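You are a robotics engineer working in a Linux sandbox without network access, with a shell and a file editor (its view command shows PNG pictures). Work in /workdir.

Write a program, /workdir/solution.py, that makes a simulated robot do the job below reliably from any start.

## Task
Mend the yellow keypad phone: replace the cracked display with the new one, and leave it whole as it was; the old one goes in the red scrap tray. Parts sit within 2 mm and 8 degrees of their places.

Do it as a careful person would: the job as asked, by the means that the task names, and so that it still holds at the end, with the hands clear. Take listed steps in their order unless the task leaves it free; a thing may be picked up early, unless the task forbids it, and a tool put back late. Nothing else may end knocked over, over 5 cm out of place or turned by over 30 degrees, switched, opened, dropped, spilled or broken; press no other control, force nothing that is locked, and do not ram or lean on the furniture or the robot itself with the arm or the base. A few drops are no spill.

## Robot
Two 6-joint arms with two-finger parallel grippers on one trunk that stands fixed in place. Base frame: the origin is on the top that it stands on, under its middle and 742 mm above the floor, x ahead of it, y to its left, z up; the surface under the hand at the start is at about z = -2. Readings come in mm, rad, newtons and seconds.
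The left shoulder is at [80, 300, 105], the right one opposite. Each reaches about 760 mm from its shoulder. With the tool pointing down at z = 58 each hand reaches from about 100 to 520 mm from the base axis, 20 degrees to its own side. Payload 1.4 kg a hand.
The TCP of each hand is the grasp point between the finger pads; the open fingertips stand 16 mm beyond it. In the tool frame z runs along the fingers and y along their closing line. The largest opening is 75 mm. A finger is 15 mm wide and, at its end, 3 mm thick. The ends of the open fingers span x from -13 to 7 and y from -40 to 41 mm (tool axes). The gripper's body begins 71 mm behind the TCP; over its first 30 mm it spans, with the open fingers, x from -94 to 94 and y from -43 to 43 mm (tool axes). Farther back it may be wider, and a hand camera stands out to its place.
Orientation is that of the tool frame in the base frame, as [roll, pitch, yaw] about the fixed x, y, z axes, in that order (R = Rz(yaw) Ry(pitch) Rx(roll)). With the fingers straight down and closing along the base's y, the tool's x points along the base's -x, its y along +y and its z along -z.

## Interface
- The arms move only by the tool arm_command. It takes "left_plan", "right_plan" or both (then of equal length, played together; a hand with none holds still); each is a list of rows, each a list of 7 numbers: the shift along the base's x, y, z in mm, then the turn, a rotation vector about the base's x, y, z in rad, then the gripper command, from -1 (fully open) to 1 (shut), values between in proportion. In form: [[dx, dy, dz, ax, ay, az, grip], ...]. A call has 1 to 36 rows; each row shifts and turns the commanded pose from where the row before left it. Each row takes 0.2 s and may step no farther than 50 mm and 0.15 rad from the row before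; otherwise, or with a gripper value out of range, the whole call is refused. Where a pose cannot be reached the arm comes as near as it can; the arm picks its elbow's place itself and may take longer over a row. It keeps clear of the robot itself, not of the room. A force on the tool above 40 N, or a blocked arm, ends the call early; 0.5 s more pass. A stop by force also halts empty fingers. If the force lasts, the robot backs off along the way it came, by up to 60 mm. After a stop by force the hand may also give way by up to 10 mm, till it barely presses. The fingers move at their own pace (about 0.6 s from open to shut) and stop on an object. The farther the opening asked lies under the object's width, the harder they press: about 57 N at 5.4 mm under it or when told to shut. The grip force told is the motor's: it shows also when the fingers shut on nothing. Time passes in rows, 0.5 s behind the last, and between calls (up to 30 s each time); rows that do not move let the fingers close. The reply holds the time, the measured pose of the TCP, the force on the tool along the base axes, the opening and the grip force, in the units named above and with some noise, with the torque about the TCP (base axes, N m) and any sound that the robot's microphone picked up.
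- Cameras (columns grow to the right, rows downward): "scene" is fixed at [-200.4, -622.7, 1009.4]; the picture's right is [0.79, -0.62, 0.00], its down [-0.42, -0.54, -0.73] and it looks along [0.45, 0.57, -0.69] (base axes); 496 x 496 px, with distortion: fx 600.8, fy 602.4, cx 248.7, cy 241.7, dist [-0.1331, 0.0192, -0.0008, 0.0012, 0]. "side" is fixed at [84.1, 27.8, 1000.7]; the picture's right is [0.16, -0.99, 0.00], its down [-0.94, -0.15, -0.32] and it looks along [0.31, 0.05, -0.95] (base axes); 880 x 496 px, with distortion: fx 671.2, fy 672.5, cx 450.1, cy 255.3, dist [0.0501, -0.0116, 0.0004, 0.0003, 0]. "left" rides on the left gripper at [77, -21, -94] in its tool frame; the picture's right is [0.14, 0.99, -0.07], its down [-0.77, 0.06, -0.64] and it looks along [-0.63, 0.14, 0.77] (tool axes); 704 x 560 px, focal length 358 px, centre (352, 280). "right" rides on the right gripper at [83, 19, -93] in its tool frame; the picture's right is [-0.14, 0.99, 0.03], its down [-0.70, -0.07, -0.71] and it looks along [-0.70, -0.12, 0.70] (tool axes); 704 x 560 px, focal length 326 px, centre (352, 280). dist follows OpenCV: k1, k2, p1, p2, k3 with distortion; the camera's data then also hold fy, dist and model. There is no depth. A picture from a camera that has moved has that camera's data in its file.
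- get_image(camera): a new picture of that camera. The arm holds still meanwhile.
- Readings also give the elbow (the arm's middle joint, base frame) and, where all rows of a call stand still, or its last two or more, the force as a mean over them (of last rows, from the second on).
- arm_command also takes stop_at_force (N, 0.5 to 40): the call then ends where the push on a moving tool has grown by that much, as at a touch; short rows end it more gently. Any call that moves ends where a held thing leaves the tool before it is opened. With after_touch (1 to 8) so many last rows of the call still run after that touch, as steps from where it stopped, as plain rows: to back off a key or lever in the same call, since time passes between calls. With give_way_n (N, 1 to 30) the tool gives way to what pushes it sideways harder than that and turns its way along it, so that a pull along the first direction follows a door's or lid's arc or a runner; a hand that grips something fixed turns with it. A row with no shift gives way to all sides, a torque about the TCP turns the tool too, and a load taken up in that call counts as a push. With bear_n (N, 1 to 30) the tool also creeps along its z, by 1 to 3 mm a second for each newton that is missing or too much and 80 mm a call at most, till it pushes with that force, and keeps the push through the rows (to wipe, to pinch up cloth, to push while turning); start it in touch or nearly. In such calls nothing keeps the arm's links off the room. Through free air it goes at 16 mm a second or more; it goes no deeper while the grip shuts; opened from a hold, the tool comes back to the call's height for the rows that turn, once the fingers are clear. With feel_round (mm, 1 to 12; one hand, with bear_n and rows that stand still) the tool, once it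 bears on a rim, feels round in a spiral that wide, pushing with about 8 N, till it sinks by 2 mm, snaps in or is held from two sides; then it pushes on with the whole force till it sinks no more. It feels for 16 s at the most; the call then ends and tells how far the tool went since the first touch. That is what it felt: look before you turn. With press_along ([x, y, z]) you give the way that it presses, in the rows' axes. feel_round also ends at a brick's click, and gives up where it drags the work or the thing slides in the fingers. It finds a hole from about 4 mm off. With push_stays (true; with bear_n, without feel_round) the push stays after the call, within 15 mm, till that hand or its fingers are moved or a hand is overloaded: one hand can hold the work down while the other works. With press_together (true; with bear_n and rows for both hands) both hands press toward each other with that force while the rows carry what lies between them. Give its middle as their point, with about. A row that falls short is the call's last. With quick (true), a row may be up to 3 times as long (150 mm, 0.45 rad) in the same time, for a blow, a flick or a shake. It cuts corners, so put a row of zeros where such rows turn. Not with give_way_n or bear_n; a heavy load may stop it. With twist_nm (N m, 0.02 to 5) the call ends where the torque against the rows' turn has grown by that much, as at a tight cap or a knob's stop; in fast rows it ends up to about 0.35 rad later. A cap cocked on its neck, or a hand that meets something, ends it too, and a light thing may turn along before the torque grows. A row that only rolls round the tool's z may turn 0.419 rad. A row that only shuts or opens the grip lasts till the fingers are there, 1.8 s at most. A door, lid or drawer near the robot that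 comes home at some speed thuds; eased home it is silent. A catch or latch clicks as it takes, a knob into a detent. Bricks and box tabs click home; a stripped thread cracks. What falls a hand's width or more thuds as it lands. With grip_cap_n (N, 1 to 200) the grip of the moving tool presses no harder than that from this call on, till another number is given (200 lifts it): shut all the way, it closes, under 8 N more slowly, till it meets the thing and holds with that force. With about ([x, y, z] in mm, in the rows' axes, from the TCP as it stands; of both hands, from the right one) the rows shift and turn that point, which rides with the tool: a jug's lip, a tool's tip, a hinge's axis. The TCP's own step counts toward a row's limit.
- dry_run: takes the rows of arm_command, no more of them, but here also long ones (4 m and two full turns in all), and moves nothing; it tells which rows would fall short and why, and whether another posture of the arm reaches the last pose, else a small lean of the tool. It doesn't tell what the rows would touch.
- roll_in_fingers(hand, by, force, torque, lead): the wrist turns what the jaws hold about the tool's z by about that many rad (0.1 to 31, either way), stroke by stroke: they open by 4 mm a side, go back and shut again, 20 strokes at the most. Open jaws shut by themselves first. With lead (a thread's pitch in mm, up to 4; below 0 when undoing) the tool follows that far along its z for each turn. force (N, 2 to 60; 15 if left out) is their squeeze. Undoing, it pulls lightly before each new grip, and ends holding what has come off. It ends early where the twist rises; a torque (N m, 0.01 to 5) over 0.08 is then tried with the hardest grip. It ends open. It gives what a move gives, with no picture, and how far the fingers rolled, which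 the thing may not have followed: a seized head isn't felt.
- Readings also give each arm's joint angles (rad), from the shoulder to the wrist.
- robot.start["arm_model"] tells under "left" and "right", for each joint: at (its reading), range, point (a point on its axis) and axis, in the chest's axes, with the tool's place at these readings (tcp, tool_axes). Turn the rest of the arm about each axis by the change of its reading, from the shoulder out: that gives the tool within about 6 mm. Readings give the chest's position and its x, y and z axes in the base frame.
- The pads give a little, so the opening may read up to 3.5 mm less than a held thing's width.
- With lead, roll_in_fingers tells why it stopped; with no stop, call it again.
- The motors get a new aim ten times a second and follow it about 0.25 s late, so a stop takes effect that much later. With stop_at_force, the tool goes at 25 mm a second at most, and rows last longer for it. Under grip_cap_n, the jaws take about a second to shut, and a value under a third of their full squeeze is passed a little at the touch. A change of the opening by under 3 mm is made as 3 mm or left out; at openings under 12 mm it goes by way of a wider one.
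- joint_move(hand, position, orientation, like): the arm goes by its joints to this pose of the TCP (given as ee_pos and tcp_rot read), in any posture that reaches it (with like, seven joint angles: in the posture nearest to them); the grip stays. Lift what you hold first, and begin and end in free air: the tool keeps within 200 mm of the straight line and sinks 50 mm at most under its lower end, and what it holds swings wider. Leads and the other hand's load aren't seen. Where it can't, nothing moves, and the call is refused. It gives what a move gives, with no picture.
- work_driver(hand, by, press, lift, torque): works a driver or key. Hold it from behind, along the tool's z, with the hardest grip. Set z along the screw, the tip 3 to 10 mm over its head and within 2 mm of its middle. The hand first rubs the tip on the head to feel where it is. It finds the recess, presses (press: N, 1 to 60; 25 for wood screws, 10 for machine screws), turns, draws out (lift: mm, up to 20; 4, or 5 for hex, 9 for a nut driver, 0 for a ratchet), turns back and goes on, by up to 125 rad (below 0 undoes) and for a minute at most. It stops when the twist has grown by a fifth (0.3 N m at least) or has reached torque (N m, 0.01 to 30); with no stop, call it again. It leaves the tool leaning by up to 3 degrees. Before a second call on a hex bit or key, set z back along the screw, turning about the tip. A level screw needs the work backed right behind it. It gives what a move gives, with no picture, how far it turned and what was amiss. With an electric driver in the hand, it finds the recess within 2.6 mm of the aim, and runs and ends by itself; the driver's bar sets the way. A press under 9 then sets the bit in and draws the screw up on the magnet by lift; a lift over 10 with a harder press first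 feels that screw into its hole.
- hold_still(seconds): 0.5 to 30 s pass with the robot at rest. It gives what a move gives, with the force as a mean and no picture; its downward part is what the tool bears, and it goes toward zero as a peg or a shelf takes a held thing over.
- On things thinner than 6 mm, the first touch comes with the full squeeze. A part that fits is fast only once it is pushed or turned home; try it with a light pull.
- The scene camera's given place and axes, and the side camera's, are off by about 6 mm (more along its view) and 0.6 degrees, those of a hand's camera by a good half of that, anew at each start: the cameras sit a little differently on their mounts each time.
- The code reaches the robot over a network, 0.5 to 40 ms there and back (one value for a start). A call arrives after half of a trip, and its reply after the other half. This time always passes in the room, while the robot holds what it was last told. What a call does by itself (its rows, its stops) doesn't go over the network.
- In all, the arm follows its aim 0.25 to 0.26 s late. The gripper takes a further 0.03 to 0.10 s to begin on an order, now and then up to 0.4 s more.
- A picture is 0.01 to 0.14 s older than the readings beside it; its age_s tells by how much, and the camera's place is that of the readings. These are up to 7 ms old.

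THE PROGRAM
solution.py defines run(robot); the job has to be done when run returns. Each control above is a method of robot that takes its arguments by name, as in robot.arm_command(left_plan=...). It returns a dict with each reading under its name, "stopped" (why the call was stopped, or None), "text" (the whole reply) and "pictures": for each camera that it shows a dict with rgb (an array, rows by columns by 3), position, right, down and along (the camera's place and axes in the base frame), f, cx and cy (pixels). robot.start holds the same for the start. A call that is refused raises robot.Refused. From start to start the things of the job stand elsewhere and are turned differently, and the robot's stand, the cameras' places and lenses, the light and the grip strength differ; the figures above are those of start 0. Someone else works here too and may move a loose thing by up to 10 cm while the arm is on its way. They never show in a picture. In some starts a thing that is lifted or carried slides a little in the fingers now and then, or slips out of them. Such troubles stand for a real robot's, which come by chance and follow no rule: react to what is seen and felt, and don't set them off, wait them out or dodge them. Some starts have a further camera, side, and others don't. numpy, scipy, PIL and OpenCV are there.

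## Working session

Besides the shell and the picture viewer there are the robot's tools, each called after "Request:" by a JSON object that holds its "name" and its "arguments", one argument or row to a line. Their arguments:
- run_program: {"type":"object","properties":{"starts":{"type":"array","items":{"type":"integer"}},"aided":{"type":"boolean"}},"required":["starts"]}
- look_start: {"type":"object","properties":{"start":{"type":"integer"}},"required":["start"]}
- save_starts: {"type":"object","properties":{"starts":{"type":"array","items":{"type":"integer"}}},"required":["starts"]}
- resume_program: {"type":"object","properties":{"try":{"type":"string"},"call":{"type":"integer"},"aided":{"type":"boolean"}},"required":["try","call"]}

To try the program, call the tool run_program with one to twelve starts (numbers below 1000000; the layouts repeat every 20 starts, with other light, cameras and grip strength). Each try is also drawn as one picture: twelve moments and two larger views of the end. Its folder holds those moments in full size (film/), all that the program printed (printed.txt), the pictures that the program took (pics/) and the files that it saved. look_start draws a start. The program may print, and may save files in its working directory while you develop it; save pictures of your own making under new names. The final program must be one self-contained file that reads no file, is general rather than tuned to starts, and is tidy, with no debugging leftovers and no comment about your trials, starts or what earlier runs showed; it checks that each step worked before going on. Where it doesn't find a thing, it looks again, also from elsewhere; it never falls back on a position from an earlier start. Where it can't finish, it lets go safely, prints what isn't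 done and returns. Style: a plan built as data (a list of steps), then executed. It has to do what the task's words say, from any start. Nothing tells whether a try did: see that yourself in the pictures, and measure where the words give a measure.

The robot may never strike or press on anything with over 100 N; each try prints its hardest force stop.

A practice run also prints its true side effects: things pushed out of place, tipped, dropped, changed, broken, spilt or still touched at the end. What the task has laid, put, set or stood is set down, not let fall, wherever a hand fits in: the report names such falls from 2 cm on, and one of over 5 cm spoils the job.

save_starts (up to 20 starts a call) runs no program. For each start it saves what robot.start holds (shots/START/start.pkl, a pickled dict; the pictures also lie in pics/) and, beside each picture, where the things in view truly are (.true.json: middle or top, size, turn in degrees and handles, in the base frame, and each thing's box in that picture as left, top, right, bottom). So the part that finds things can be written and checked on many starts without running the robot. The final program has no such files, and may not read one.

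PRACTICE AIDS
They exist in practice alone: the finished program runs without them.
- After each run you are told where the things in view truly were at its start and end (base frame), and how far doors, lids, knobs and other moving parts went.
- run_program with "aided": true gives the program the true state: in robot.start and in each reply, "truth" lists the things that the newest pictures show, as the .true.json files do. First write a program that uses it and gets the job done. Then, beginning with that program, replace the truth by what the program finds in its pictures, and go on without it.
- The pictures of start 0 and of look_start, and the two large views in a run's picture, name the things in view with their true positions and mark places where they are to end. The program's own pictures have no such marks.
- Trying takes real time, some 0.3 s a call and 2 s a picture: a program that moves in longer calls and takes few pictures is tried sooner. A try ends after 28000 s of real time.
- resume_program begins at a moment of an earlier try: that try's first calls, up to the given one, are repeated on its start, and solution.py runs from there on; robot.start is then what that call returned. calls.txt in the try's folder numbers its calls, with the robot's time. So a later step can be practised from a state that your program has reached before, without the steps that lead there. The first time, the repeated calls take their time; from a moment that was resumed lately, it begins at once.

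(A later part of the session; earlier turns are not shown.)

```bash
cd /workdir && cat prog/a_head.py prog/b_models.py prog/d_arm.py
```

```text
"""Replace the cracked display of the yellow keypad phone.

The left hand does the whole job under its own camera.  Things are found by
matching simple solid models to the picture, and since the arm's readings are
off by millimetres and degrees, every exact move is corrected by what is seen.

Lengths are in mm, angles in rad, forces in N.  A pose is a 4x4 matrix.  The
"hand" frame lies between the fingertips; it has the base's axes when the
fingers point straight down.
"""
from collections import namedtuple
from contextlib import suppress
from dataclasses import dataclass, replace
from types import SimpleNamespace

import cv2
import numpy as np
from numpy.linalg import inv, norm
from scipy.spatial.transform import Rotation

# Each step is a method of Job and what it works on.
PLAN = [
    ("calibrate", "camera"),
    ("measure", "phone"),
    ("survey", "bench"),
    ("park", "cover"),
    ("park", "battery"),
    ("park", "antenna"),
    ("park", "speaker"),
    ("park", "cradle"),
    ("park", "board"),
    ("scrap", "cracked display"),
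    ("lay_in", "new display"),
    ("mount", "board"),
    ("snap_on", "cradle"),
    ("snap_on", "speaker"),
    ("snap_on", "antenna"),
    ("mount", "battery"),
    ("snap_on", "cover"),
]
ATTEMPTS = 10


class Mishap(Exception):
    """A step did not work out; it may be tried again."""


# ---------------------------------------------------------------- poses

def pose(position=(0, 0, 0), turn=(0, 0, 0)):
    """Pose from a position and a rotation vector or matrix."""
    turn = np.asarray(turn, float)
    result = np.eye(4)
    result[:3, :3] = turn if turn.ndim == 2 else cv2.Rodrigues(turn)[0]
    result[:3, 3] = position
    return result


def pose_from_axes(position, axes):
    return pose(position, Rotation.from_matrix(np.transpose(axes)).as_matrix())


def apply(frame, points):
    return np.asarray(points, float) @ frame[:3, :3].T + frame[:3, 3]


def difference(to, origin):
    """Shift and rotation vector, in base axes, that lead from origin to `to`."""
    turn = Rotation.from_matrix(to[:3, :3] @ origin[:3, :3].T)
    return np.r_[to[:3, 3] - origin[:3, 3], turn.as_rotvec()]


def offset(frame, origin):
    """Shift and rotation vector of a frame in the axes of origin."""
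    return difference(inv(origin) @ frame, np.eye(4))


def shifted(frame, step):
    return pose(frame[:3, 3] + step[:3], (pose(turn=step[3:]) @ frame)[:3, :3])


def raised(frame, height):
    return pose((0, 0, height)) @ frame


def at_height(frame, z):
    return raised(frame, z - frame[2, 3])


def heading(frame):
    return np.arctan2(frame[1, 0], frame[0, 0])


def levelled(frame):
    return pose(frame[:3, 3], (0, 0, heading(frame)))


def reversed_ends(frame):
    return frame @ pose(turn=(0, 0, np.pi))


def tilt(frame):
    return np.arccos(min(frame[2, 2], 1))


def distance(a, b):
    """Distance between two frames, seen from above."""
    return norm(a[:2, 3] - b[:2, 3])


# ---------------------------------------------------------------- models

# Only the differences between these colours are used, so a cast does no harm.
COLOURS = {
    "ground": (98, 127, 116), "blue": (30, 58, 115), "steel": (150, 155, 155),
    "black": (36, 38, 40), "slate": (62, 64, 70), "grey": (140, 145, 142),
    "white": (185, 190, 188), "yellow": (180, 140, 25), "gold": (135, 110, 50),
    "orange": (160, 95, 30), "red": (138, 40, 30), "green": (45, 135, 80),
    "board": (30, 100, 60), "battery": (58, 87, 143), "finger": (40, 46, 45),
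    "rib": (108, 140, 128), "half shade": (90, 117, 107), "shade": (78, 102, 93),
    "plastic": (78, 78, 81),
}

# A convex solid.  Its outline counts by `weight`; higher layers hide lower ones.
Solid = namedtuple("Solid", "corners colour weight layer moves", defaults=(1, 0, False))


def prism(outline, z0, z1):
    return np.array([(x, y, z) for z in (z0, z1) for x, y in outline], float)


def slab(x0, x1, half_width, z0, z1, radius=0.0, y=0.0):
    """Box with rounded upright edges."""
    side = half_width - radius
    centres = [(x1 - radius, side), (x0 + radius, side),
               (x0 + radius, -side), (x1 - radius, -side)]
    arc = np.linspace(0, np.pi / 2, 6 if radius else 1)
    return prism([(cx + radius * np.cos(a), y + cy + radius * np.sin(a))
                  for k, (cx, cy) in enumerate(centres) for a in arc + k * np.pi / 2], z0, z1)


def disc(x, y, radius, z, thickness=0.0):
    return slab(x - radius, x + radius, radius, z - thickness, z, radius, y)


def layer(number, *solids):
    return [Solid(*solid)._replace(layer=number) for solid in solids]


# The phone's parts as they sit in the jig, at nominal size: the origin is on the
# table under the phone's middle, and x points to the jig's arrow.
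JIG = layer(
    0,
    (slab(-79.9, 79.4, 45.3, 0, 10.05, 5.8), "blue"),
    *[(disc(x, y, 3.9, 10.85, 0.8), "steel", 2) for x in (-71, 71.1) for y in (-36.55, 36.55)],
    (prism([(61, 11), (61, -11), (79, 0)], 10, 20), "yellow", 0),
    (slab(43.2, 59.4, 27.8, 10.05, 27.6), "black", 0.5),
    (slab(-50, 50, 20, 10.05, 27.6), "black", 0),
    (slab(-59.4, -43.2, 27.8, 10.05, 27.6), "black"))
FRONT = layer(
    1,
    (slab(-55, 55, 23.5, 23.6, 26, 8), "black", 0),
    (slab(-43, -5, 18, 28.8, 29.6, 1.5), "white"),
    *[(disc(-37.9 + 7 * i, y, 2, 29.6), "grey", 0.3) for i in range(5) for y in (-11, 0, 11)])
DISPLAY = layer(
    2,
    (slab(-1.05, 42.75, 17.05, 26.35, 30.15, 1), "white"),
    (slab(-1.06, -1.06, 16.5, 26.35, 29.25), "grey", 0.5),
    (slab(34.5, 42.75, 10, 30.15, 30.15), "orange"))
GREEN_DOT = layer(2, (disc(18.5, 0, 5.8, 30.15), "green"))
RED_CROSS = layer(2, *[
    (prism([(5.5, 10.1 * s), (7.2, 12 * s), (31.9, -10.1 * s), (30.2, -12 * s)], 30.15, 30.15),
     "red") for s in (1, -1)])
SCREEN = layer(2, (slab(0, 41.7, 16, 30.15, 30.15), "black"))
BOARD = layer(
    3,
    (slab(-51.5, 51.5, 20.5, 30.4, 31.55, 4.3), "board"),
    (slab(44.2, 49.5, 10, 31.55, 31.55), "white", 2),
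    (slab(-8, 16, 9, 31.55, 31.55, y=7), "grey", 2),
    (slab(-24, -4, 6.5, 31.55, 31.55, y=-11), "grey", 2))
CRADLE = layer(
    5,
    (slab(-33.3, 27.3, 20.5, 31.55, 32.7), "plastic"),
    *[(slab(x, x + 2, 6.6, 31.55, 34.8, y=y), "plastic") for x in (-33.3, 25.3) for y in (-13.9, 13.9)],
    *[(slab(x, x + 13.6, 1, 31.55, 34.8, y=y), "plastic") for x in (-33.3, 13.7) for y in (-19.5, 19.5)],
    *[(slab(17.9, 22.25, 1.4, 32.8, 32.8, y=y), "gold", 2) for y in (-5, 0, 5)])
BATTERY = layer(
    6,
    (slab(-29.4, 23.4, 16.95, 32.7, 38.1, 1), "battery"),
    *[(slab(17.8, 22.1, 1.5, 38.1, 38.1, y=y), "gold") for y in (-5, 0, 5)])
SPEAKER = layer(
    4,
    (slab(28, 51.2, 20.35, 32.3, 37.85, 3), "black"),
    (disc(38.95, 7, 6.6, 37.85), "steel"),
    (disc(38.95, 7, 4.9, 37.85), "slate"),
    (disc(41.95, -11, 3.1, 37.85), "steel"),
    (disc(41.95, -11, 1.7, 37.85), "black"))
ANTENNA = layer(
    7,
    (slab(-51.6, -34.55, 20.5, 31.55, 37.7, 3.1), "white"),
    (slab(-51.61, -51.61, 17.5, 31.55, 37.6), "grey", 0.5),
    (slab(-48, -46, 16, 37.8, 37.8), "gold"),
    (slab(-48, -39, 1, 37.8, 37.8, y=15), "gold"),
    (slab(-43, -41, 12, 37.8, 37.8, y=-4), "gold"))
COVER = layer(
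    8,
    (slab(-55, 55, 23.57, 25.6, 39.8, 8), "yellow"),
    (disc(42.15, -10.95, 3.25, 39.8), "black"))

# The tray and a rib of the parts mat, each about the middle of the face that bears things.
TRAY = layer(0, (slab(-49, 49, 52, -4, 17, 9), "red"))
RIB = layer(
    0,
    (slab(-35, 35, 15, 0, 0, 5), "half shade"),
    (slab(-32, 32, 12, 0, 0, 3), "shade"),
    (slab(-29, 29, 8.8, 0, 0), "rib"))
RIB_ON_MAT = layer(0, RIB[-1], (slab(-54, 134, 42, -11, -8), "rib"))
MAT_ROUND_RIB = np.array([250, 36])     # how far the mat may extend along and across a rib

# One finger in the hand frame, with its inner face at y = 0, and the gripper above it.
FINGER = np.array([
    (-5.6, 0, 0), (-5.9, 2.7, -0.1), (5.7, 0, 0.2), (12.7, 0, 8.8), (19.1, 0.1, 16.1),
    (-5.9, 0.5, 27.8), (-6, 7.55, 27.3), (-6, 23.7, 65.8), (-6, 3, 72.8), (56.7, 2.65, 58.2)])
FINGER_ROOT = np.vstack([FINGER[7:] - (0, 0, 5), slab(-15, 61, 20, 78, 82, y=17)])
GRIPPER_BODY = slab(-21, 81, 60, 78, 101)


def hand_model(opening):
    pieces = ((FINGER[:7], 1), (FINGER[4:], 1), (FINGER_ROOT, 0))
    fingers = [((corners + (0, opening / 2, 0)) * (1, side, 1), "finger", weight)
               for side in (-1, 1) for corners, weight in pieces]
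    return layer(99, *fingers, (GRIPPER_BODY, "finger", 0))


def placed(solids, frame, moves=False):
    return [s._replace(corners=apply(frame, s.corners), moves=moves) for s in solids]


@dataclass(eq=False)
class Thing:
    """Something on the bench.  Its pose is that of the model's point `origin`."""
    name: str
    model: list
    origin: tuple = (0, 0, 0)
    rests_at: float = 0.0       # usual height of the origin above the table
    handle: tuple = (0, 0, 0)   # where the fingertips go in a good grip
    leeway: float = 0.0         # by how much that height may be missed
    squeeze: float = 0.0
    pull: float = 0.0           # the most that it takes to open the catch of its seat, if any
    prying: float = 0.0         # torque (N mm) that lifts one side first during that pull
    entry: float = 0.0          # height above its seat at which it is clear of it
    rib_places: tuple = (0,)    # where along a rib it may be laid
    underside: list = None      # its model upside down, if it may be taken that way
    seated: bool = False
    skew: float = 0.0           # by how much it is turned in its seat
    fallen: bool = False        # it may lie on other things and aslant
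    misses: int = 0             # grips that have failed since it was last lifted
    tried: tuple = ()           # places (middle, radius) where it lay or was to go since then
    load: tuple = ()            # parts that have come along with it
    scale: float = 1.0
    pose: np.ndarray = None

    @property
    def solids(self):
        """The model about its origin; a loose part hides all that are seated."""
        return [s._replace(corners=(s.corners - self.origin) * self.scale,
                           layer=s.layer * (1 if self.seated else 10))
                for thing in (self, *self.load) for s in thing.model]

    @property
    def grip(self):
        return pose(np.multiply(self.handle, self.scale))

    @property
    def is_thin(self):
        return self.extent[2] < 2

    @property
    def extent(self):
        """Half length, half width and height."""
        return (np.vstack([s.corners for s in self.model]).max(axis=0) - self.origin) * self.scale


def phone_parts():
    """The inner parts are pried off, because a pull at either end lifts the whole phone."""
    display = dict(origin=(20.85, 0, 26.35), handle=(0, 0, 1.7), leeway=0.8, squeeze=18, entry=4)
    pried = dict(squeeze=45, pull=15, prying=-1700, entry=6, seated=True)
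    module = dict(handle=(0, 0, 2.4), leeway=2, rib_places=(-16, 16), **pried)
    return [
        Thing("cover", COVER, (0, 0, 25.6), handle=(0, 0, 5.5), leeway=3, squeeze=45, pull=38,
              entry=16, rib_places=(-14,), seated=True),
        Thing("battery", BATTERY, (-3, 0, 32.7), handle=(0, 0, 2.3), leeway=1.7, squeeze=25,
              entry=7, rib_places=(-14, 14), seated=True),
        Thing("antenna", ANTENNA, (-43.1, 0, 31.55), **module),
        Thing("speaker", SPEAKER, (39.6, 0, 31.9), **module),
        Thing("cradle", CRADLE, (-3, 0, 31.55), handle=(22.5, 0, 0.7), leeway=0.8,
              rib_places=(-14, 14), **pried),
        Thing("board", BOARD, (0, 0, 30.4), handle=(-2, 0, -1.6), leeway=1.2, squeeze=22, entry=7,
              seated=True),
        Thing("front", FRONT, seated=True),
        Thing("cracked display", DISPLAY + RED_CROSS, underside=DISPLAY[:1] + SCREEN, seated=True,
              **display),
        Thing("new display", DISPLAY + GREEN_DOT, rests_at=11, **display),
    ]


# ---------------------------------------------------------------- arm

HAND_IN_TOOL = pose((1.4, 0, 15.8), np.diag([-1.0, 1.0, -1.0]))
FULL_OPENING = 75.0
STIFFNESS = np.array([80, 80, 80, 10, 10, 10]) * 1e3    # of the joints, N mm per rad
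LEAST_BEND, STEADY_BEND = 0.5, 0.85     # of the elbow; a straighter one is not exact
SWAY = np.array([1, 1, -1, 1, 1, 1])    # neighbouring joints sway against each other


class Arm:
    """The left arm, in terms of hand poses as its motors read them.

    The joints are soft and stick.  On long moves their aims therefore run ahead by
    what friction takes, and on exact ones they sway by just enough to break loose.
    """

    def __init__(self, robot):
        self.robot = robot
        model = robot.start["arm_model"]["left"]
        chest = np.array(robot.start["chest position"])
        self.used = [i for i, (low, high) in enumerate(model["range"]) if high > low]
        self.zero = np.array(model["at"])[self.used]
        self.limits = np.array(model["range"])[self.used].T
        self.pivots = np.array(model["point"])[self.used] + chest
        self.axes = [axis / norm(axis) for axis in np.array(model["axis"])[self.used]]
        self.rest = pose_from_axes(model["tcp"] + chest, model["tool_axes"]) @ HAND_IN_TOOL
        self.base = pose(self.pivots[0])
        self.sounds = ""
        self.sag = np.zeros(6)
        self.width = FULL_OPENING
        self.read(robot.start)
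        self.goal = self.commanded = self.pose

    def read(self, reply):
        turn = Rotation.from_euler("xyz", reply["left_tcp_rot"]).as_matrix()
        self.pose = pose(reply["left_ee_pos"], turn) @ HAND_IN_TOOL
        self.joints = np.array(reply["left_joint angles"])[self.used]
        self.opening, self.squeeze = reply["left_opening"], reply["left_grip_force"]
        self.sounds += str(reply.get("heard", ""))

    def forward(self, joints):
        """Hand pose and Jacobian at these joint angles."""
        frame, axes, pivots = np.eye(4), [], []
        for axis, pivot, angle in zip(self.axes, self.pivots, joints - self.zero):
            axes.append(frame[:3, :3] @ axis)
            pivots.append(apply(frame, pivot))
            frame = frame @ pose(pivot, axis * angle) @ pose(-pivot)
        frame = frame @ self.rest
        return frame, np.c_[np.cross(axes, frame[:3, 3] - pivots), axes].T

    def inverse(self, goal, joints=None):
        joints = self.joints if joints is None else joints
        for _ in range(40):
            frame, jacobian = self.forward(joints)
            step = np.linalg.lstsq(jacobian, difference(goal, frame), rcond=None)[0]
            if np.abs(step).max() < 1e-5:
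                return joints
            joints = joints + step * min(1, 0.25 / np.abs(step).max())
            joints[2] = max(joints[2], self.limits[0, 2])
        raise Mishap("a place is out of reach")

    def reaches(self, goal, bend=LEAST_BEND):
        """Whether the pose leaves play in every joint and keeps the elbow bent."""
        try:
            joints = self.inverse(goal)
        except Mishap:
            return False
        return joints[2] > bend and np.all(np.abs(joints - self.limits.mean(axis=0))
                                           < np.ptp(self.limits, axis=0) / 2 - 0.06)

    def elbow(self, goal):
        """Where the elbow is when the hand has this pose."""
        point, angles = self.pivots[2], self.inverse(goal) - self.zero
        for i in (1, 0):
            point = apply(pose(self.pivots[i], self.axes[i] * angles[i]), point - self.pivots[i])
        return point

    def leaned(self, goal, bend=LEAST_BEND):
        """The pose with the fingers pointed outward by as little as it takes to reach it."""
        for share in np.linspace(0, 1, 21):
            frame = goal @ pose(turn=(0, -0.6 * share, 0))
            if self.reaches(frame, bend + (LEAST_BEND - bend) * share ** 2):
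                return frame
        raise Mishap("a place is out of reach")

    def bearing(self, frame):
        return np.arctan2(*(frame - self.base)[1::-1, 3])

    def friction(self, frame):
        """How far each joint's aim must lead before the joint moves."""
        shoulder = np.clip(4 + 0.09 * distance(frame, self.base), 19, 43)
        return np.array([15, shoulder, 23, 28, 25, 20]) / 1000

    def give(self):
        """Joint offsets that make the hand pull upward by 1 N, and their height in mm."""
        upward = self.forward(self.joints)[1][2]
        return upward / STIFFNESS, upward @ (upward / STIFFNESS)

    def path(self, goal, pace):
        """Poses and joint angles on an arc round the base, from the last goal to this one."""
        start, whole = self.goal, difference(goal, self.goal)
        count = int(max(norm(whole[:3]), 250 * norm(whole[3:])) / pace) + 1
        polar = [(distance(f, self.base), self.bearing(f)) for f in (start, goal)]
        joints, way = self.joints, []
        for i, (radius, angle) in enumerate(np.linspace(*polar, count + 1)):
            frame = shifted(start, whole * i / count)
            frame[:2, 3] = self.base[:2, 3] + radius * np.array([np.cos(angle), np.sin(angle)])
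            joints = self.inverse(frame, joints)
            way.append((frame, joints))
        self.goal = goal
        return way

    def play(self, aims, **options):
        rows, to_tool = [], inv(HAND_IN_TOOL)
        for aim in aims:
            aim = np.clip(aim + self.sag, self.limits[0] + 0.025, self.limits[1] - 0.025)
            frame = self.forward(aim)[0]
            step = difference(frame @ to_tool, self.commanded @ to_tool)
            count = int(max(norm(step[:3]) / 49, norm(step[3:]) / 0.148)) + 1
            rows += [[*map(float, step / count), self.grip_value()]] * count
            self.commanded = frame
        for first in range(0, len(rows), 36):
            self.send(rows[first:first + 36], **options)

    def send(self, rows, **options):
        reply = self.robot.arm_command(left_plan=rows, **options)
        self.read(reply)
        if reply["stopped"]:
            self.goal = self.commanded = self.pose
            self.sag = np.clip(self.sag, -0.01, 0.01)
            raise Mishap(f"the arm stopped ({reply['stopped']})")

    def grip_value(self):
        return float(1 - 2 * self.width / FULL_OPENING)

    def grip(self, width, squeeze=200):
        self.width = min(width, FULL_OPENING)
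        self.send([[0, 0, 0, 0, 0, 0, self.grip_value()]], grip_cap_n=squeeze)

    def travel(self, goal, pace=14):
        way = self.path(goal, pace)
        aims = [joints + 0.85 * self.friction(frame) * np.tanh((joints - before) / 5e-4)
                for (_, before), (frame, joints) in zip(way, way[1:])]
        self.play(aims + [aims[-1], aims[-1], way[-1][1]])

    def ease(self, goal, swing=(1.0, 1.0), strokes=2, pull=0.0, pace=2.5):
        """Creep to a pose, swaying, and sway on there; pull is an upward force to end with."""
        aims = [joints for _, joints in self.path(goal, pace)[1:]]
        swings = np.r_[np.ones(len(aims)), np.linspace(*swing, strokes)]
        swings *= (-1) ** np.arange(len(swings), 0, -1)
        aims = np.array(aims + [aims[-1]] * strokes) + pull * self.give()[0]
        swayed = aims + np.outer(swings, SWAY * self.friction(goal))
        self.play([*np.repeat(swayed, 2, axis=0), aims[-1]])

    def tug(self, start, pull, roll=0.0):
        """Pull upward on something that keeps the hand at `start`; with a roll torque, rock it."""
        joints = self.inverse(start)
        torques = np.r_[0, 0, pull, roll * start[:3, 0]] @ self.forward(joints)[1]
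        strokes = (-1, -1, 1, 1, 0) if roll else (0, 0)
        self.play(joints + torques / STIFFNESS + np.outer(strokes, SWAY * self.friction(start)))

    def settle(self, goal, tolerance=1.5):
        """Come to rest at a pose in free air, and learn how the joints sag there."""
        sag_before = self.sag
        for gain in (0.6, 0.4, *[0.25] * 6):
            self.ease(goal, swing=(1.15, 0.8), strokes=6)
            miss = self.inverse(goal) - self.inverse(self.pose)
            self.sag = np.clip(self.sag + gain * miss, -0.07, 0.07)
            if np.all(np.abs(offset(self.pose, goal)[:3]) < tolerance):
                return
        if norm(offset(self.pose, goal)[:3]) > 5.5:
            self.sag = sag_before
            raise Mishap("something is in the way of the hand")
```

```bash
cd /workdir && sed -n 1,420p prog/e_work.py
```

```text
# ---------------------------------------------------------------- seeing

# Places in the jig's frame from where the bench round it is overlooked.
OUTLOOKS = [(10, 130), (-70, 110), (-150, 40), (-150, -130), (-70, -130), (10, -120), (0, -190)]


class Bench:
    """What is known about the things on the bench and the hand's true place among them."""

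    def __init__(self, robot):
        self.robot = robot
        self.arm = Arm(robot)
        picture = self.picture()
        camera = pose_from_axes(picture["position"],
                                [picture[axis] for axis in ("right", "down", "along")])
        self.mounting = inv(self.arm.pose) @ camera     # the camera in the hand frame
        self.bias = np.zeros(6)                         # of the arm's readings
        self.parts = {part.name: part for part in phone_parts()}
        self.jig = Thing("jig", JIG, pose=pose())
        self.tray = Thing("scrap tray", TRAY, rests_at=4)
        self.ribs = []
        self.table = None
        self.held = None
        self.hold = None                                # the held part in the hand frame
        self.latched = True                             # the phone in its jig

    def bias_axes(self, frame):
        """The readings' tilt turns with the arm's base, their roll lies along the fingers."""
        return np.c_[pose(turn=(0, 0, self.arm.bearing(frame)))[:3, :2], frame[:3, 2]]

    def error(self, reading):
        return np.r_[self.bias[:3], self.bias_axes(reading) @ self.bias[3:]]

    @property
    def hand(self):
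        return shifted(self.arm.pose, self.error(self.arm.pose))

    def reading(self, hand):
        """What the arm reads when the hand truly has this pose."""
        return shifted(hand, -self.error(shifted(hand, -self.error(hand))))

    def learn_hand(self, hand):
        error = difference(hand, self.arm.pose)
        self.bias = np.r_[error[:3], np.linalg.solve(self.bias_axes(self.arm.pose), error[3:])]

    def rescale(self, factor):
        """Correct the size of the phone, and with it the distance from which it is seen."""
        for thing in [self.jig, *self.parts.values()]:
            thing.scale *= factor
        sight_line = (self.hand @ self.mounting - self.jig.pose)[:3, 3]
        self.learn_hand(pose((factor - 1) * sight_line) @ self.hand)

    def seat(self, part):
        return self.jig.pose @ pose(np.multiply(part.origin, part.scale), (0, 0, part.skew))

    def where(self, thing):
        if thing is self.held:
            return self.hand @ self.hold
        return self.seat(thing) if thing.seated else thing.pose

    def is_near_seat(self, part, within):
        return distance(self.where(part), self.seat(part)) < within

    def phone(self):
        return [self.jig] + [part for part in self.parts.values() if part.seated]

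    def solids(self, things, moves=False):
        return [solid for thing in things if thing
                for solid in placed(thing.solids, self.where(thing), moves)]

    def screens(self):
        """What travels with the camera and hides a part of its view."""
        return placed(hand_model(self.arm.opening), self.hand) + self.solids([self.held])

    def known(self):
        return [thing for thing in (self.jig, self.tray, *self.parts.values())
                if self.where(thing) is not None]

    def backdrop(self, *without):
        """Everything that may be in a picture, but for some things."""
        others = [thing for thing in self.known() if thing not in without]
        return self.solids(others) + placed(hand_model(self.arm.opening), self.hand)

    def ground(self, points, *without):
        """Height of the table, or of what is known to stand on it, at some points."""
        heights = np.full(points.shape[:-1], self.jig.pose[2, 3])
        for thing in {*self.known(), *self.ribs} - {*without}:
            frame = self.where(thing)
            local = apply(inv(frame), points)[..., :2]
            for solid in thing.solids:
                low, high = solid.corners.min(axis=0), solid.corners.max(axis=0)
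                over = ((low[:2] < local) & (local < high[:2])).all(axis=-1)
                heights[over] = np.maximum(heights[over], frame[2, 3] + high[2])
        return heights

    def picture(self):
        return self.robot.get_image(camera="left")["pictures"]["left"]

    def look(self):
        return View(self.picture(), self.hand @ self.mounting)

    def sights(self, view, things):
        return [(view, self.backdrop(*things) + self.solids(things, moves=True))]

    def sight_jig(self, view, things):
        """Correct the hand's pose by where the jig and what it holds appear."""
        hand, sights = self.hand, self.sights(view, things)
        for reach, needed in ((24, 0.75), (70, 0.55)):
            moved, share = fit(sights, hand, (6, 6, 6, 0.015, 0.015, 0.02), reach)
            if share > needed:
                self.learn_hand(hand @ inv(moved) @ hand)
                view.camera = self.hand @ self.mounting
                return
        raise Mishap("the jig was not recognised")

    def track(self, view, part):
        """Correct the pose of a held or loose part; tells whether it was seen."""
        guess, searches = self.where(part), [(16, 8, 0.8), (60, 8, 0.62), (16, 8, 0.52)]
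        if part is self.held:
            searches = [(16, 1.5, 0.8), (60, 1.5, 0.52)]
        elif self.is_near_seat(part, 5) and not part.fallen:
            searches = [(16, 0.1, 0.8), (60, 0.1, 0.55), (60, 8, 0.62)]
        for reach, rise, needed in searches:
            if part is self.held:
                found, share = fit(self.sights(view, [part]), guess,
                                   (2, 0.4, rise, 0.01, 0.05, 0.01), reach)
            else:
                found, share = fit_lying(view, part.solids, self.backdrop(part), guess, reach,
                                         rise, 0.03 if part.fallen else 0.07)
            if share > needed:
                if part is self.held:
                    self.hold = inv(self.hand) @ found
                part.pose = found
                return True
        return False

    def look_closely(self, part):
        """Take a picture; near the jig, or round a fallen part, correct the hand's pose by it."""
        view = self.look()
        if distance(self.hand, self.jig.pose) < 65 and not (part and part.fallen):
            self.sight_jig(view, self.phone())
        elif distance(self.hand, self.jig.pose) < 150 and part and part.fallen:
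            with suppress(Mishap):
                self.sight_jig(view, self.phone())
        return view

    def see(self, part=None):
        """Bring the hand's pose and that of the part up to date."""
        view = self.look_closely(part)
        if part and not part.seated and not self.track(view, part):
            raise Mishap(f"the {part.name} is not where it was")

    def in_sight(self, view, height):
        """Middle of what a view shows at some height above the table, turned like the jig."""
        camera = view.camera[:3, 3]
        ray = apply(self.hand, (-15, 0, 0)) - camera
        point = camera + ray * (self.jig.pose[2, 3] + height - camera[2]) / ray[2]
        return pose(point, self.jig.pose[:3, :3])

    def recognise(self, view, solids, backdrop, heights, farthest_turn=np.pi):
        """Pose and share of outline found of the best match for the solids anywhere in view."""
        turns, results = np.arange(-farthest_turn, farthest_turn, np.radians(10)), [(None, 0.0)]
        for height in heights:
            near = self.in_sight(view, height)
            screens = backdrop if height < 10 else self.screens()
            for score, guess in likely_places(view, solids, near, 170, turns, screens):
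                for guess in (guess, reversed_ends(guess)) if score > 0.3 else ():
                    found, share = fit_lying(view, solids, backdrop, guess, 40)
                    if (tilt(found) < 0.8 and abs(found[2, 3] - near[2, 3]) < 40
                            and abs(heading(inv(near) @ found)) <= farthest_turn):
                        results.append((found, share))
        return max(results, key=lambda result: result[1])

    def recognise_fallen(self, view, part):
        """Like recognise, for a part of which at least three corners show."""
        found, share = self.recognise(view, part.solids, self.backdrop(part), (2, 14, 30), 2)
        if share:
            pixels = view.project(apply(found, part.solids[0].corners))[0]
            share *= np.mean(view.inside(pixels) & (view.paint(self.screens())(pixels) == 0)) > 0.6
        if share < 0.8 and part.underside:
            turned_over = replace(part, model=part.underside, underside=None)
            other, its_share = self.recognise_fallen(view, turned_over)
            # The window under a display's seat looks like a display's face.
            if its_share > max(share, 0.8) and distance(other, self.seat(part)) > 20:
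                part.model, part.underside = part.underside, part.model
                return other, its_share
        return found, share

    def spot(self, view, thing):
        """Search a whole picture for the tray or a loose part; gives a score if it is found."""
        if thing is self.tray:
            turns = np.radians(np.arange(-45, 45, 9))
            places = likely_places(view, thing.solids, self.in_sight(view, thing.rests_at), 170,
                                   turns, self.backdrop(thing), count=1, cell=4)
            score, found = places[0] if places else (0.0, None)
        elif thing.fallen:
            found, score = self.recognise_fallen(view, thing)
        else:
            found, score = self.recognise(view, thing.solids, self.backdrop(thing), (6,))
        if score < (0.55 if thing is self.tray else 0.68):
            return 0.0
        thing.pose = found
        return score

    def spot_ribs(self, view, near, radius):
        """Scores and poses of the parts mat's ribs round a place."""
        turns = np.radians(np.arange(-30, 31, 3))
        places = likely_places(view, RIB, near, radius, turns, self.backdrop(), count=6, cell=1.2)
        return [place for place in places if place[0] > 0.48]


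# ---------------------------------------------------------------- handling

CLOSE = np.array([1.6, 1.6, 2.5, 0.035, 0.035, 0.03])
EXACT = np.array([1.0, 1.0, 1.8, 0.02, 0.02, 0.012])
GENTLE_SQUEEZE = 7.5        # does not flip a thin part that is caught by one edge only
TABLE_MARGIN = (13, 19)     # before and beside a part that is laid on the table


class Handler(Bench):
    """Taking, carrying, pressing and setting down."""

    def phone_top(self):
        height = max(solid.corners[:, 2].max() for solid in self.solids(self.phone()))
        return at_height(self.jig.pose, height)

    def clear_height(self):
        """Height of the hand at which it passes over the phone; loads are carried low."""
        top = max(self.phone_top()[2, 3], self.jig.pose[2, 3] + 34 * self.jig.scale)
        if not self.held:
            return top + 16
        lowest = min(solid.corners[:, 2].min() for solid in self.solids([self.held]))
        return top + 7 + max(0, self.hand[2, 3] - lowest)

    def is_roomy(self, hand):
        """Whether fingers, wrist and camera keep away from the arm's base and the trunk."""
        camera, wrist = hand @ self.mounting, hand @ pose((0, 0, 190))
        return (hand[0, 3] > 105 and distance(wrist, self.arm.base) > 150
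                and distance(camera, self.arm.base) > 105 and distance(camera, pose()) > 60)

    def travel(self, goal):
        self.arm.travel(self.arm.leaned(self.reading(goal)))

    def askew(self, hand):
        """A thin part is carried at an angle to the gaps in which it could get wedged."""
        for angle in (-0.7, -0.5) if self.held and self.held.is_thin else ():
            turn = heading(self.jig.pose) + angle - heading(hand)
            turned = shifted(hand, np.r_[0, 0, 0, 0, 0, turn])
            if self.is_roomy(turned) and self.arm.reaches(self.reading(turned)):
                return turned
        return hand

    def go(self, goal):
        """Move to a pose, keeping above whatever lies between."""
        way = [self.hand, goal]
        if distance(*way) > 12:
            start, end = (at_height(frame, max(frame[2, 3], self.clear_height())) for frame in way)
            way[1:1] = start, self.askew(start), self.askew(end), end
        for before, frame in zip(way, way[1:]):
            if np.any(np.abs(difference(frame, before)) > CLOSE):
                self.travel(frame)

    def rise(self, height):
        self.arm.ease(self.arm.leaned(raised(self.arm.pose, height)), pace=4)

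    def outlook(self, frame):
        """A place near this one from where to look round."""
        radius = distance(frame, self.arm.base)
        outward = np.r_[(frame - self.arm.base)[:2, 3] / radius, 0]
        frame = pose(outward * (np.clip(radius, 195, 370) - radius)) @ frame
        while not self.is_roomy(frame) or frame[0, 3] < 130:
            frame = pose((10, 0, 0)) @ frame
        return at_height(frame, self.clear_height() if self.held else self.jig.pose[2, 3] + 95)

    def search(self, thing):
        """Look for a thing from round its last place, and then all over the bench."""
        frames = [self.jig.pose @ pose((x, y, 0)) for x, y in OUTLOOKS]
        if thing.pose is not None:
            last = pose(thing.pose[:3, 3], self.jig.pose[:3, :3])
            frames[:0] = [last @ pose((x, y, 0))
                          for x, y in ((-50, 0), (-60, 60), (-60, -60), (-120, 0))]
        for frame in frames:
            self.go(self.outlook(frame))
            if self.spot(self.look(), thing):
                return
        thing.fallen = thing is not self.tray and thing.pose is not None
        raise Mishap(f"the {thing.name} was not found")

    def approach(self, thing):
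        """Come to stand over the tray or a loose part, wherever it has got to."""
        if thing.pose is None:
            self.search(thing)
        for _ in range(4):
            expected = thing.pose
            short = np.clip(distance(expected, self.arm.base) - 420, 0, 40)
            self.go(at_height(levelled(expected) @ pose((-short, 0, 0)), self.clear_height()))
            view = self.look_closely(thing)
            if not (thing is not self.tray and self.track(view, thing) or self.spot(view, thing)):
                self.search(thing)
            elif distance(thing.pose, expected) < 15:
                return
        raise Mishap(f"the {thing.name} does not stay in sight")

    def align(self, goal, part, tolerance):
        """Bring the hand to goal(), which changes with what is seen; tells whether it got there."""
        for _ in range(6):
            self.arm.settle(self.reading(goal()), 0.8 * tolerance[:3])
            self.see(part)
            if np.all(np.abs(offset(self.hand, goal())) < tolerance):
                return True
        return False

    def feel_down(self, goal, farthest):
        """Go down past a pose until something bears the hand; tells whether it rests there."""
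        goal = self.reading(goal)
        for depth in np.arange(3.5, farthest + 1, 3.5):
            self.arm.ease(raised(goal, -depth), swing=(1.1, 1.0), strokes=4, pace=1.6)
            if self.arm.pose[2, 3] > goal[2, 3] - depth + 2.5:
                self.arm.ease(at_height(goal, self.arm.pose[2, 3] - 1), swing=(1.0, 0.8))
                return True
        return False

    def lower(self, goal):
        if not self.feel_down(goal, 17.5):
            raise Mishap("nothing was felt under the hand")

    def pinch(self, part, squeeze):
        """Close on a part; if the fingers miss it, they do not go on far."""
        self.arm.grip(2 * part.extent[1] - (2.6 if squeeze < 10 else 6.8), squeeze)

    def scoop(self, part):
        """Slide the fingertips slowly up to the edges of a thin part, pressing them down."""
        rest = at_height(self.arm.goal, self.arm.pose[2, 3])
        self.arm.ease(rest, pull=-4, strokes=4)
        self.arm.tug(rest, -12)
        self.pinch(part, GENTLE_SQUEEZE)
        if self.arm.opening > 2 * part.extent[1] + 0.3:
            self.arm.ease(rest, swing=(1.3, 1.0), pull=-3, strokes=6)
        if self.feels(part):
            self.arm.tug(rest, -22)

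    def press(self):
        """Push down harder and harder; tells whether a catch was heard to snap."""
        rest = self.arm.goal
        for force in range(8, 33, 4):
            if "snap" in self.arm.sounds:
                break
            self.arm.ease(rest, pull=-force)
        self.arm.ease(at_height(rest, self.arm.pose[2, 3]))
        return "snap" in self.arm.sounds

    def span(self, part):
        """Opening at which the fingers pass a part; round a display they stay over the deck."""
        tight = part.fallen or "display" in part.name and self.is_near_seat(part, 10)
        return 2 * part.extent[1] + (6 if tight else 12)

    def feels(self, part):
        return self.arm.squeeze > 3.5 and -3 < self.arm.opening - 2 * part.extent[1] < 1.3

    def holds_well(self, part, slack=1.0):
        """Whether the part sits in the fingers so that it can be put into its seat."""
        x, _, z, *turn = offset(inv(self.hold), part.grip)
        return max(abs(x) / 5, abs(z) / part.leeway, norm(turn) / 0.15) < slack

    def finger_room(self, part, shifts):
        """Places along a fallen part, and the room and depth for a fingertip on either side of
        each, if the part were moved by each of the shifts."""
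        reach = max(part.extent[0] - 8, 0)
        places = np.r_[part.grip[0, 3], np.linspace(-reach, reach, 11)]
        x, side, gap, toe = np.meshgrid(places, (-1, 1), np.arange(1, 13, 1.5), (-7, 0, 7, 13),
                                        indexing="ij")
        tips = np.stack([x + toe, side * (part.extent[1] + gap), (toe - 7).clip(0)], axis=-1)
        tips = apply(part.pose, tips) + np.reshape(shifts, (-1, 1, 1, 1, 1, 3))
        depths = (tips[..., :1, :, 2] - self.ground(tips, part)).min(axis=-1)
        rooms = 1.5 * np.cumprod(depths > -max(part.handle[2], 1.5), axis=-1).sum(axis=-1)
        return places, rooms, depths[..., :4].min(axis=-1)

    def best_place(self, part):
        """Where to put the hand over a fallen part, and the room for the fingertips there."""
        places, rooms, depths = self.finger_room(part, np.outer((0, -8, 8), part.pose[:3, 0]))
        best = np.argmax(rooms[0].min(axis=1) + rooms.mean(axis=(0, 2))
                         + part.is_thin * depths[0].min(axis=1).clip(-2, 4)
                         - 0.05 * np.abs(places - places[0]))
        right, left = rooms[0, best]
        return (places[best], np.clip(0.25 * (left - right), -1.2, 1.2)), min(left, right)

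    def pushing_place(self, part, direction):
        """Where the shut fingers stand to push a part lengthwise, if they can."""
        length, _, height = part.extent
        place = part.pose @ pose((-direction * (length + height + 9), -20 * part.pose[2, 1], 0))
        step = self.ground(apply(place, slab(-7, 7, 5, 0, 0)), part).max() - place[2, 3]
        return place if -12 < step < 2 and self.is_roomy(levelled(place)) else None

    def best_shift(self, part):
        """A step, not uphill, toward an untried place with room for the fingers, and that room."""
        xs, ys = (0, 8, 16, 24, 32, 48, 64, 80, 100), (0, 3, 6, 10, 16, 24, 36)
        moves = np.array([(x, y, 0) for x in np.union1d(xs, np.negative(xs))
                          for y in np.union1d(ys, np.negative(ys)) if x or y])
        pushes = [end for end in (-1, 1) if self.pushing_place(part, end) is not None]
        dragged = (moves[:, 1] != 0) | ~np.isin(np.sign(moves[:, 0]), pushes)
        shifts = moves @ levelled(part.pose)[:3, :3].T
        body = apply(part.pose, grid(0, 1, 0.25).reshape(-1, 3) * (part.extent - 2))
        bottom = np.maximum(body[:, 2] + 1, self.ground(body, part))
        way = body + np.multiply.outer((0.25, 0.5, 0.75, 1), shifts)[:, :, None]
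        climb = (self.ground(way, part) - bottom).max(axis=(0, 2)).clip(0, 2)
        rooms = self.finger_room(part, shifts)[1]
        room, lengths = rooms.min(axis=2).max(axis=1), norm(shifts, axis=1)
        cost = 6 * climb + 3 * dragged + 0.05 * lengths - room - 0.5 * rooms.mean(axis=(1, 2))
        ends = [pose(shift) @ levelled(part.pose) for shift in shifts]
        cost += [self.strain(end) ** 2 / 600 + 9 * (not self.is_roomy(end)) for end in ends]
        for place, radius in part.tried:
            cost += 3 * (1 - norm(part.pose[:3, 3] + shifts - place, axis=1) / radius).clip(0)
        best = cost.argmin()
        return shifts[best], dragged[best], room[best]

    def make_room(self, part):
        """Push a fallen part away from what hinders the fingers, or drag it under their tips."""
        for count in range(4):
            shift, dragged, room = self.best_shift(part)
            if self.best_place(part)[1] >= np.clip(room, 4, 9) and (count or part.misses < 2):
```

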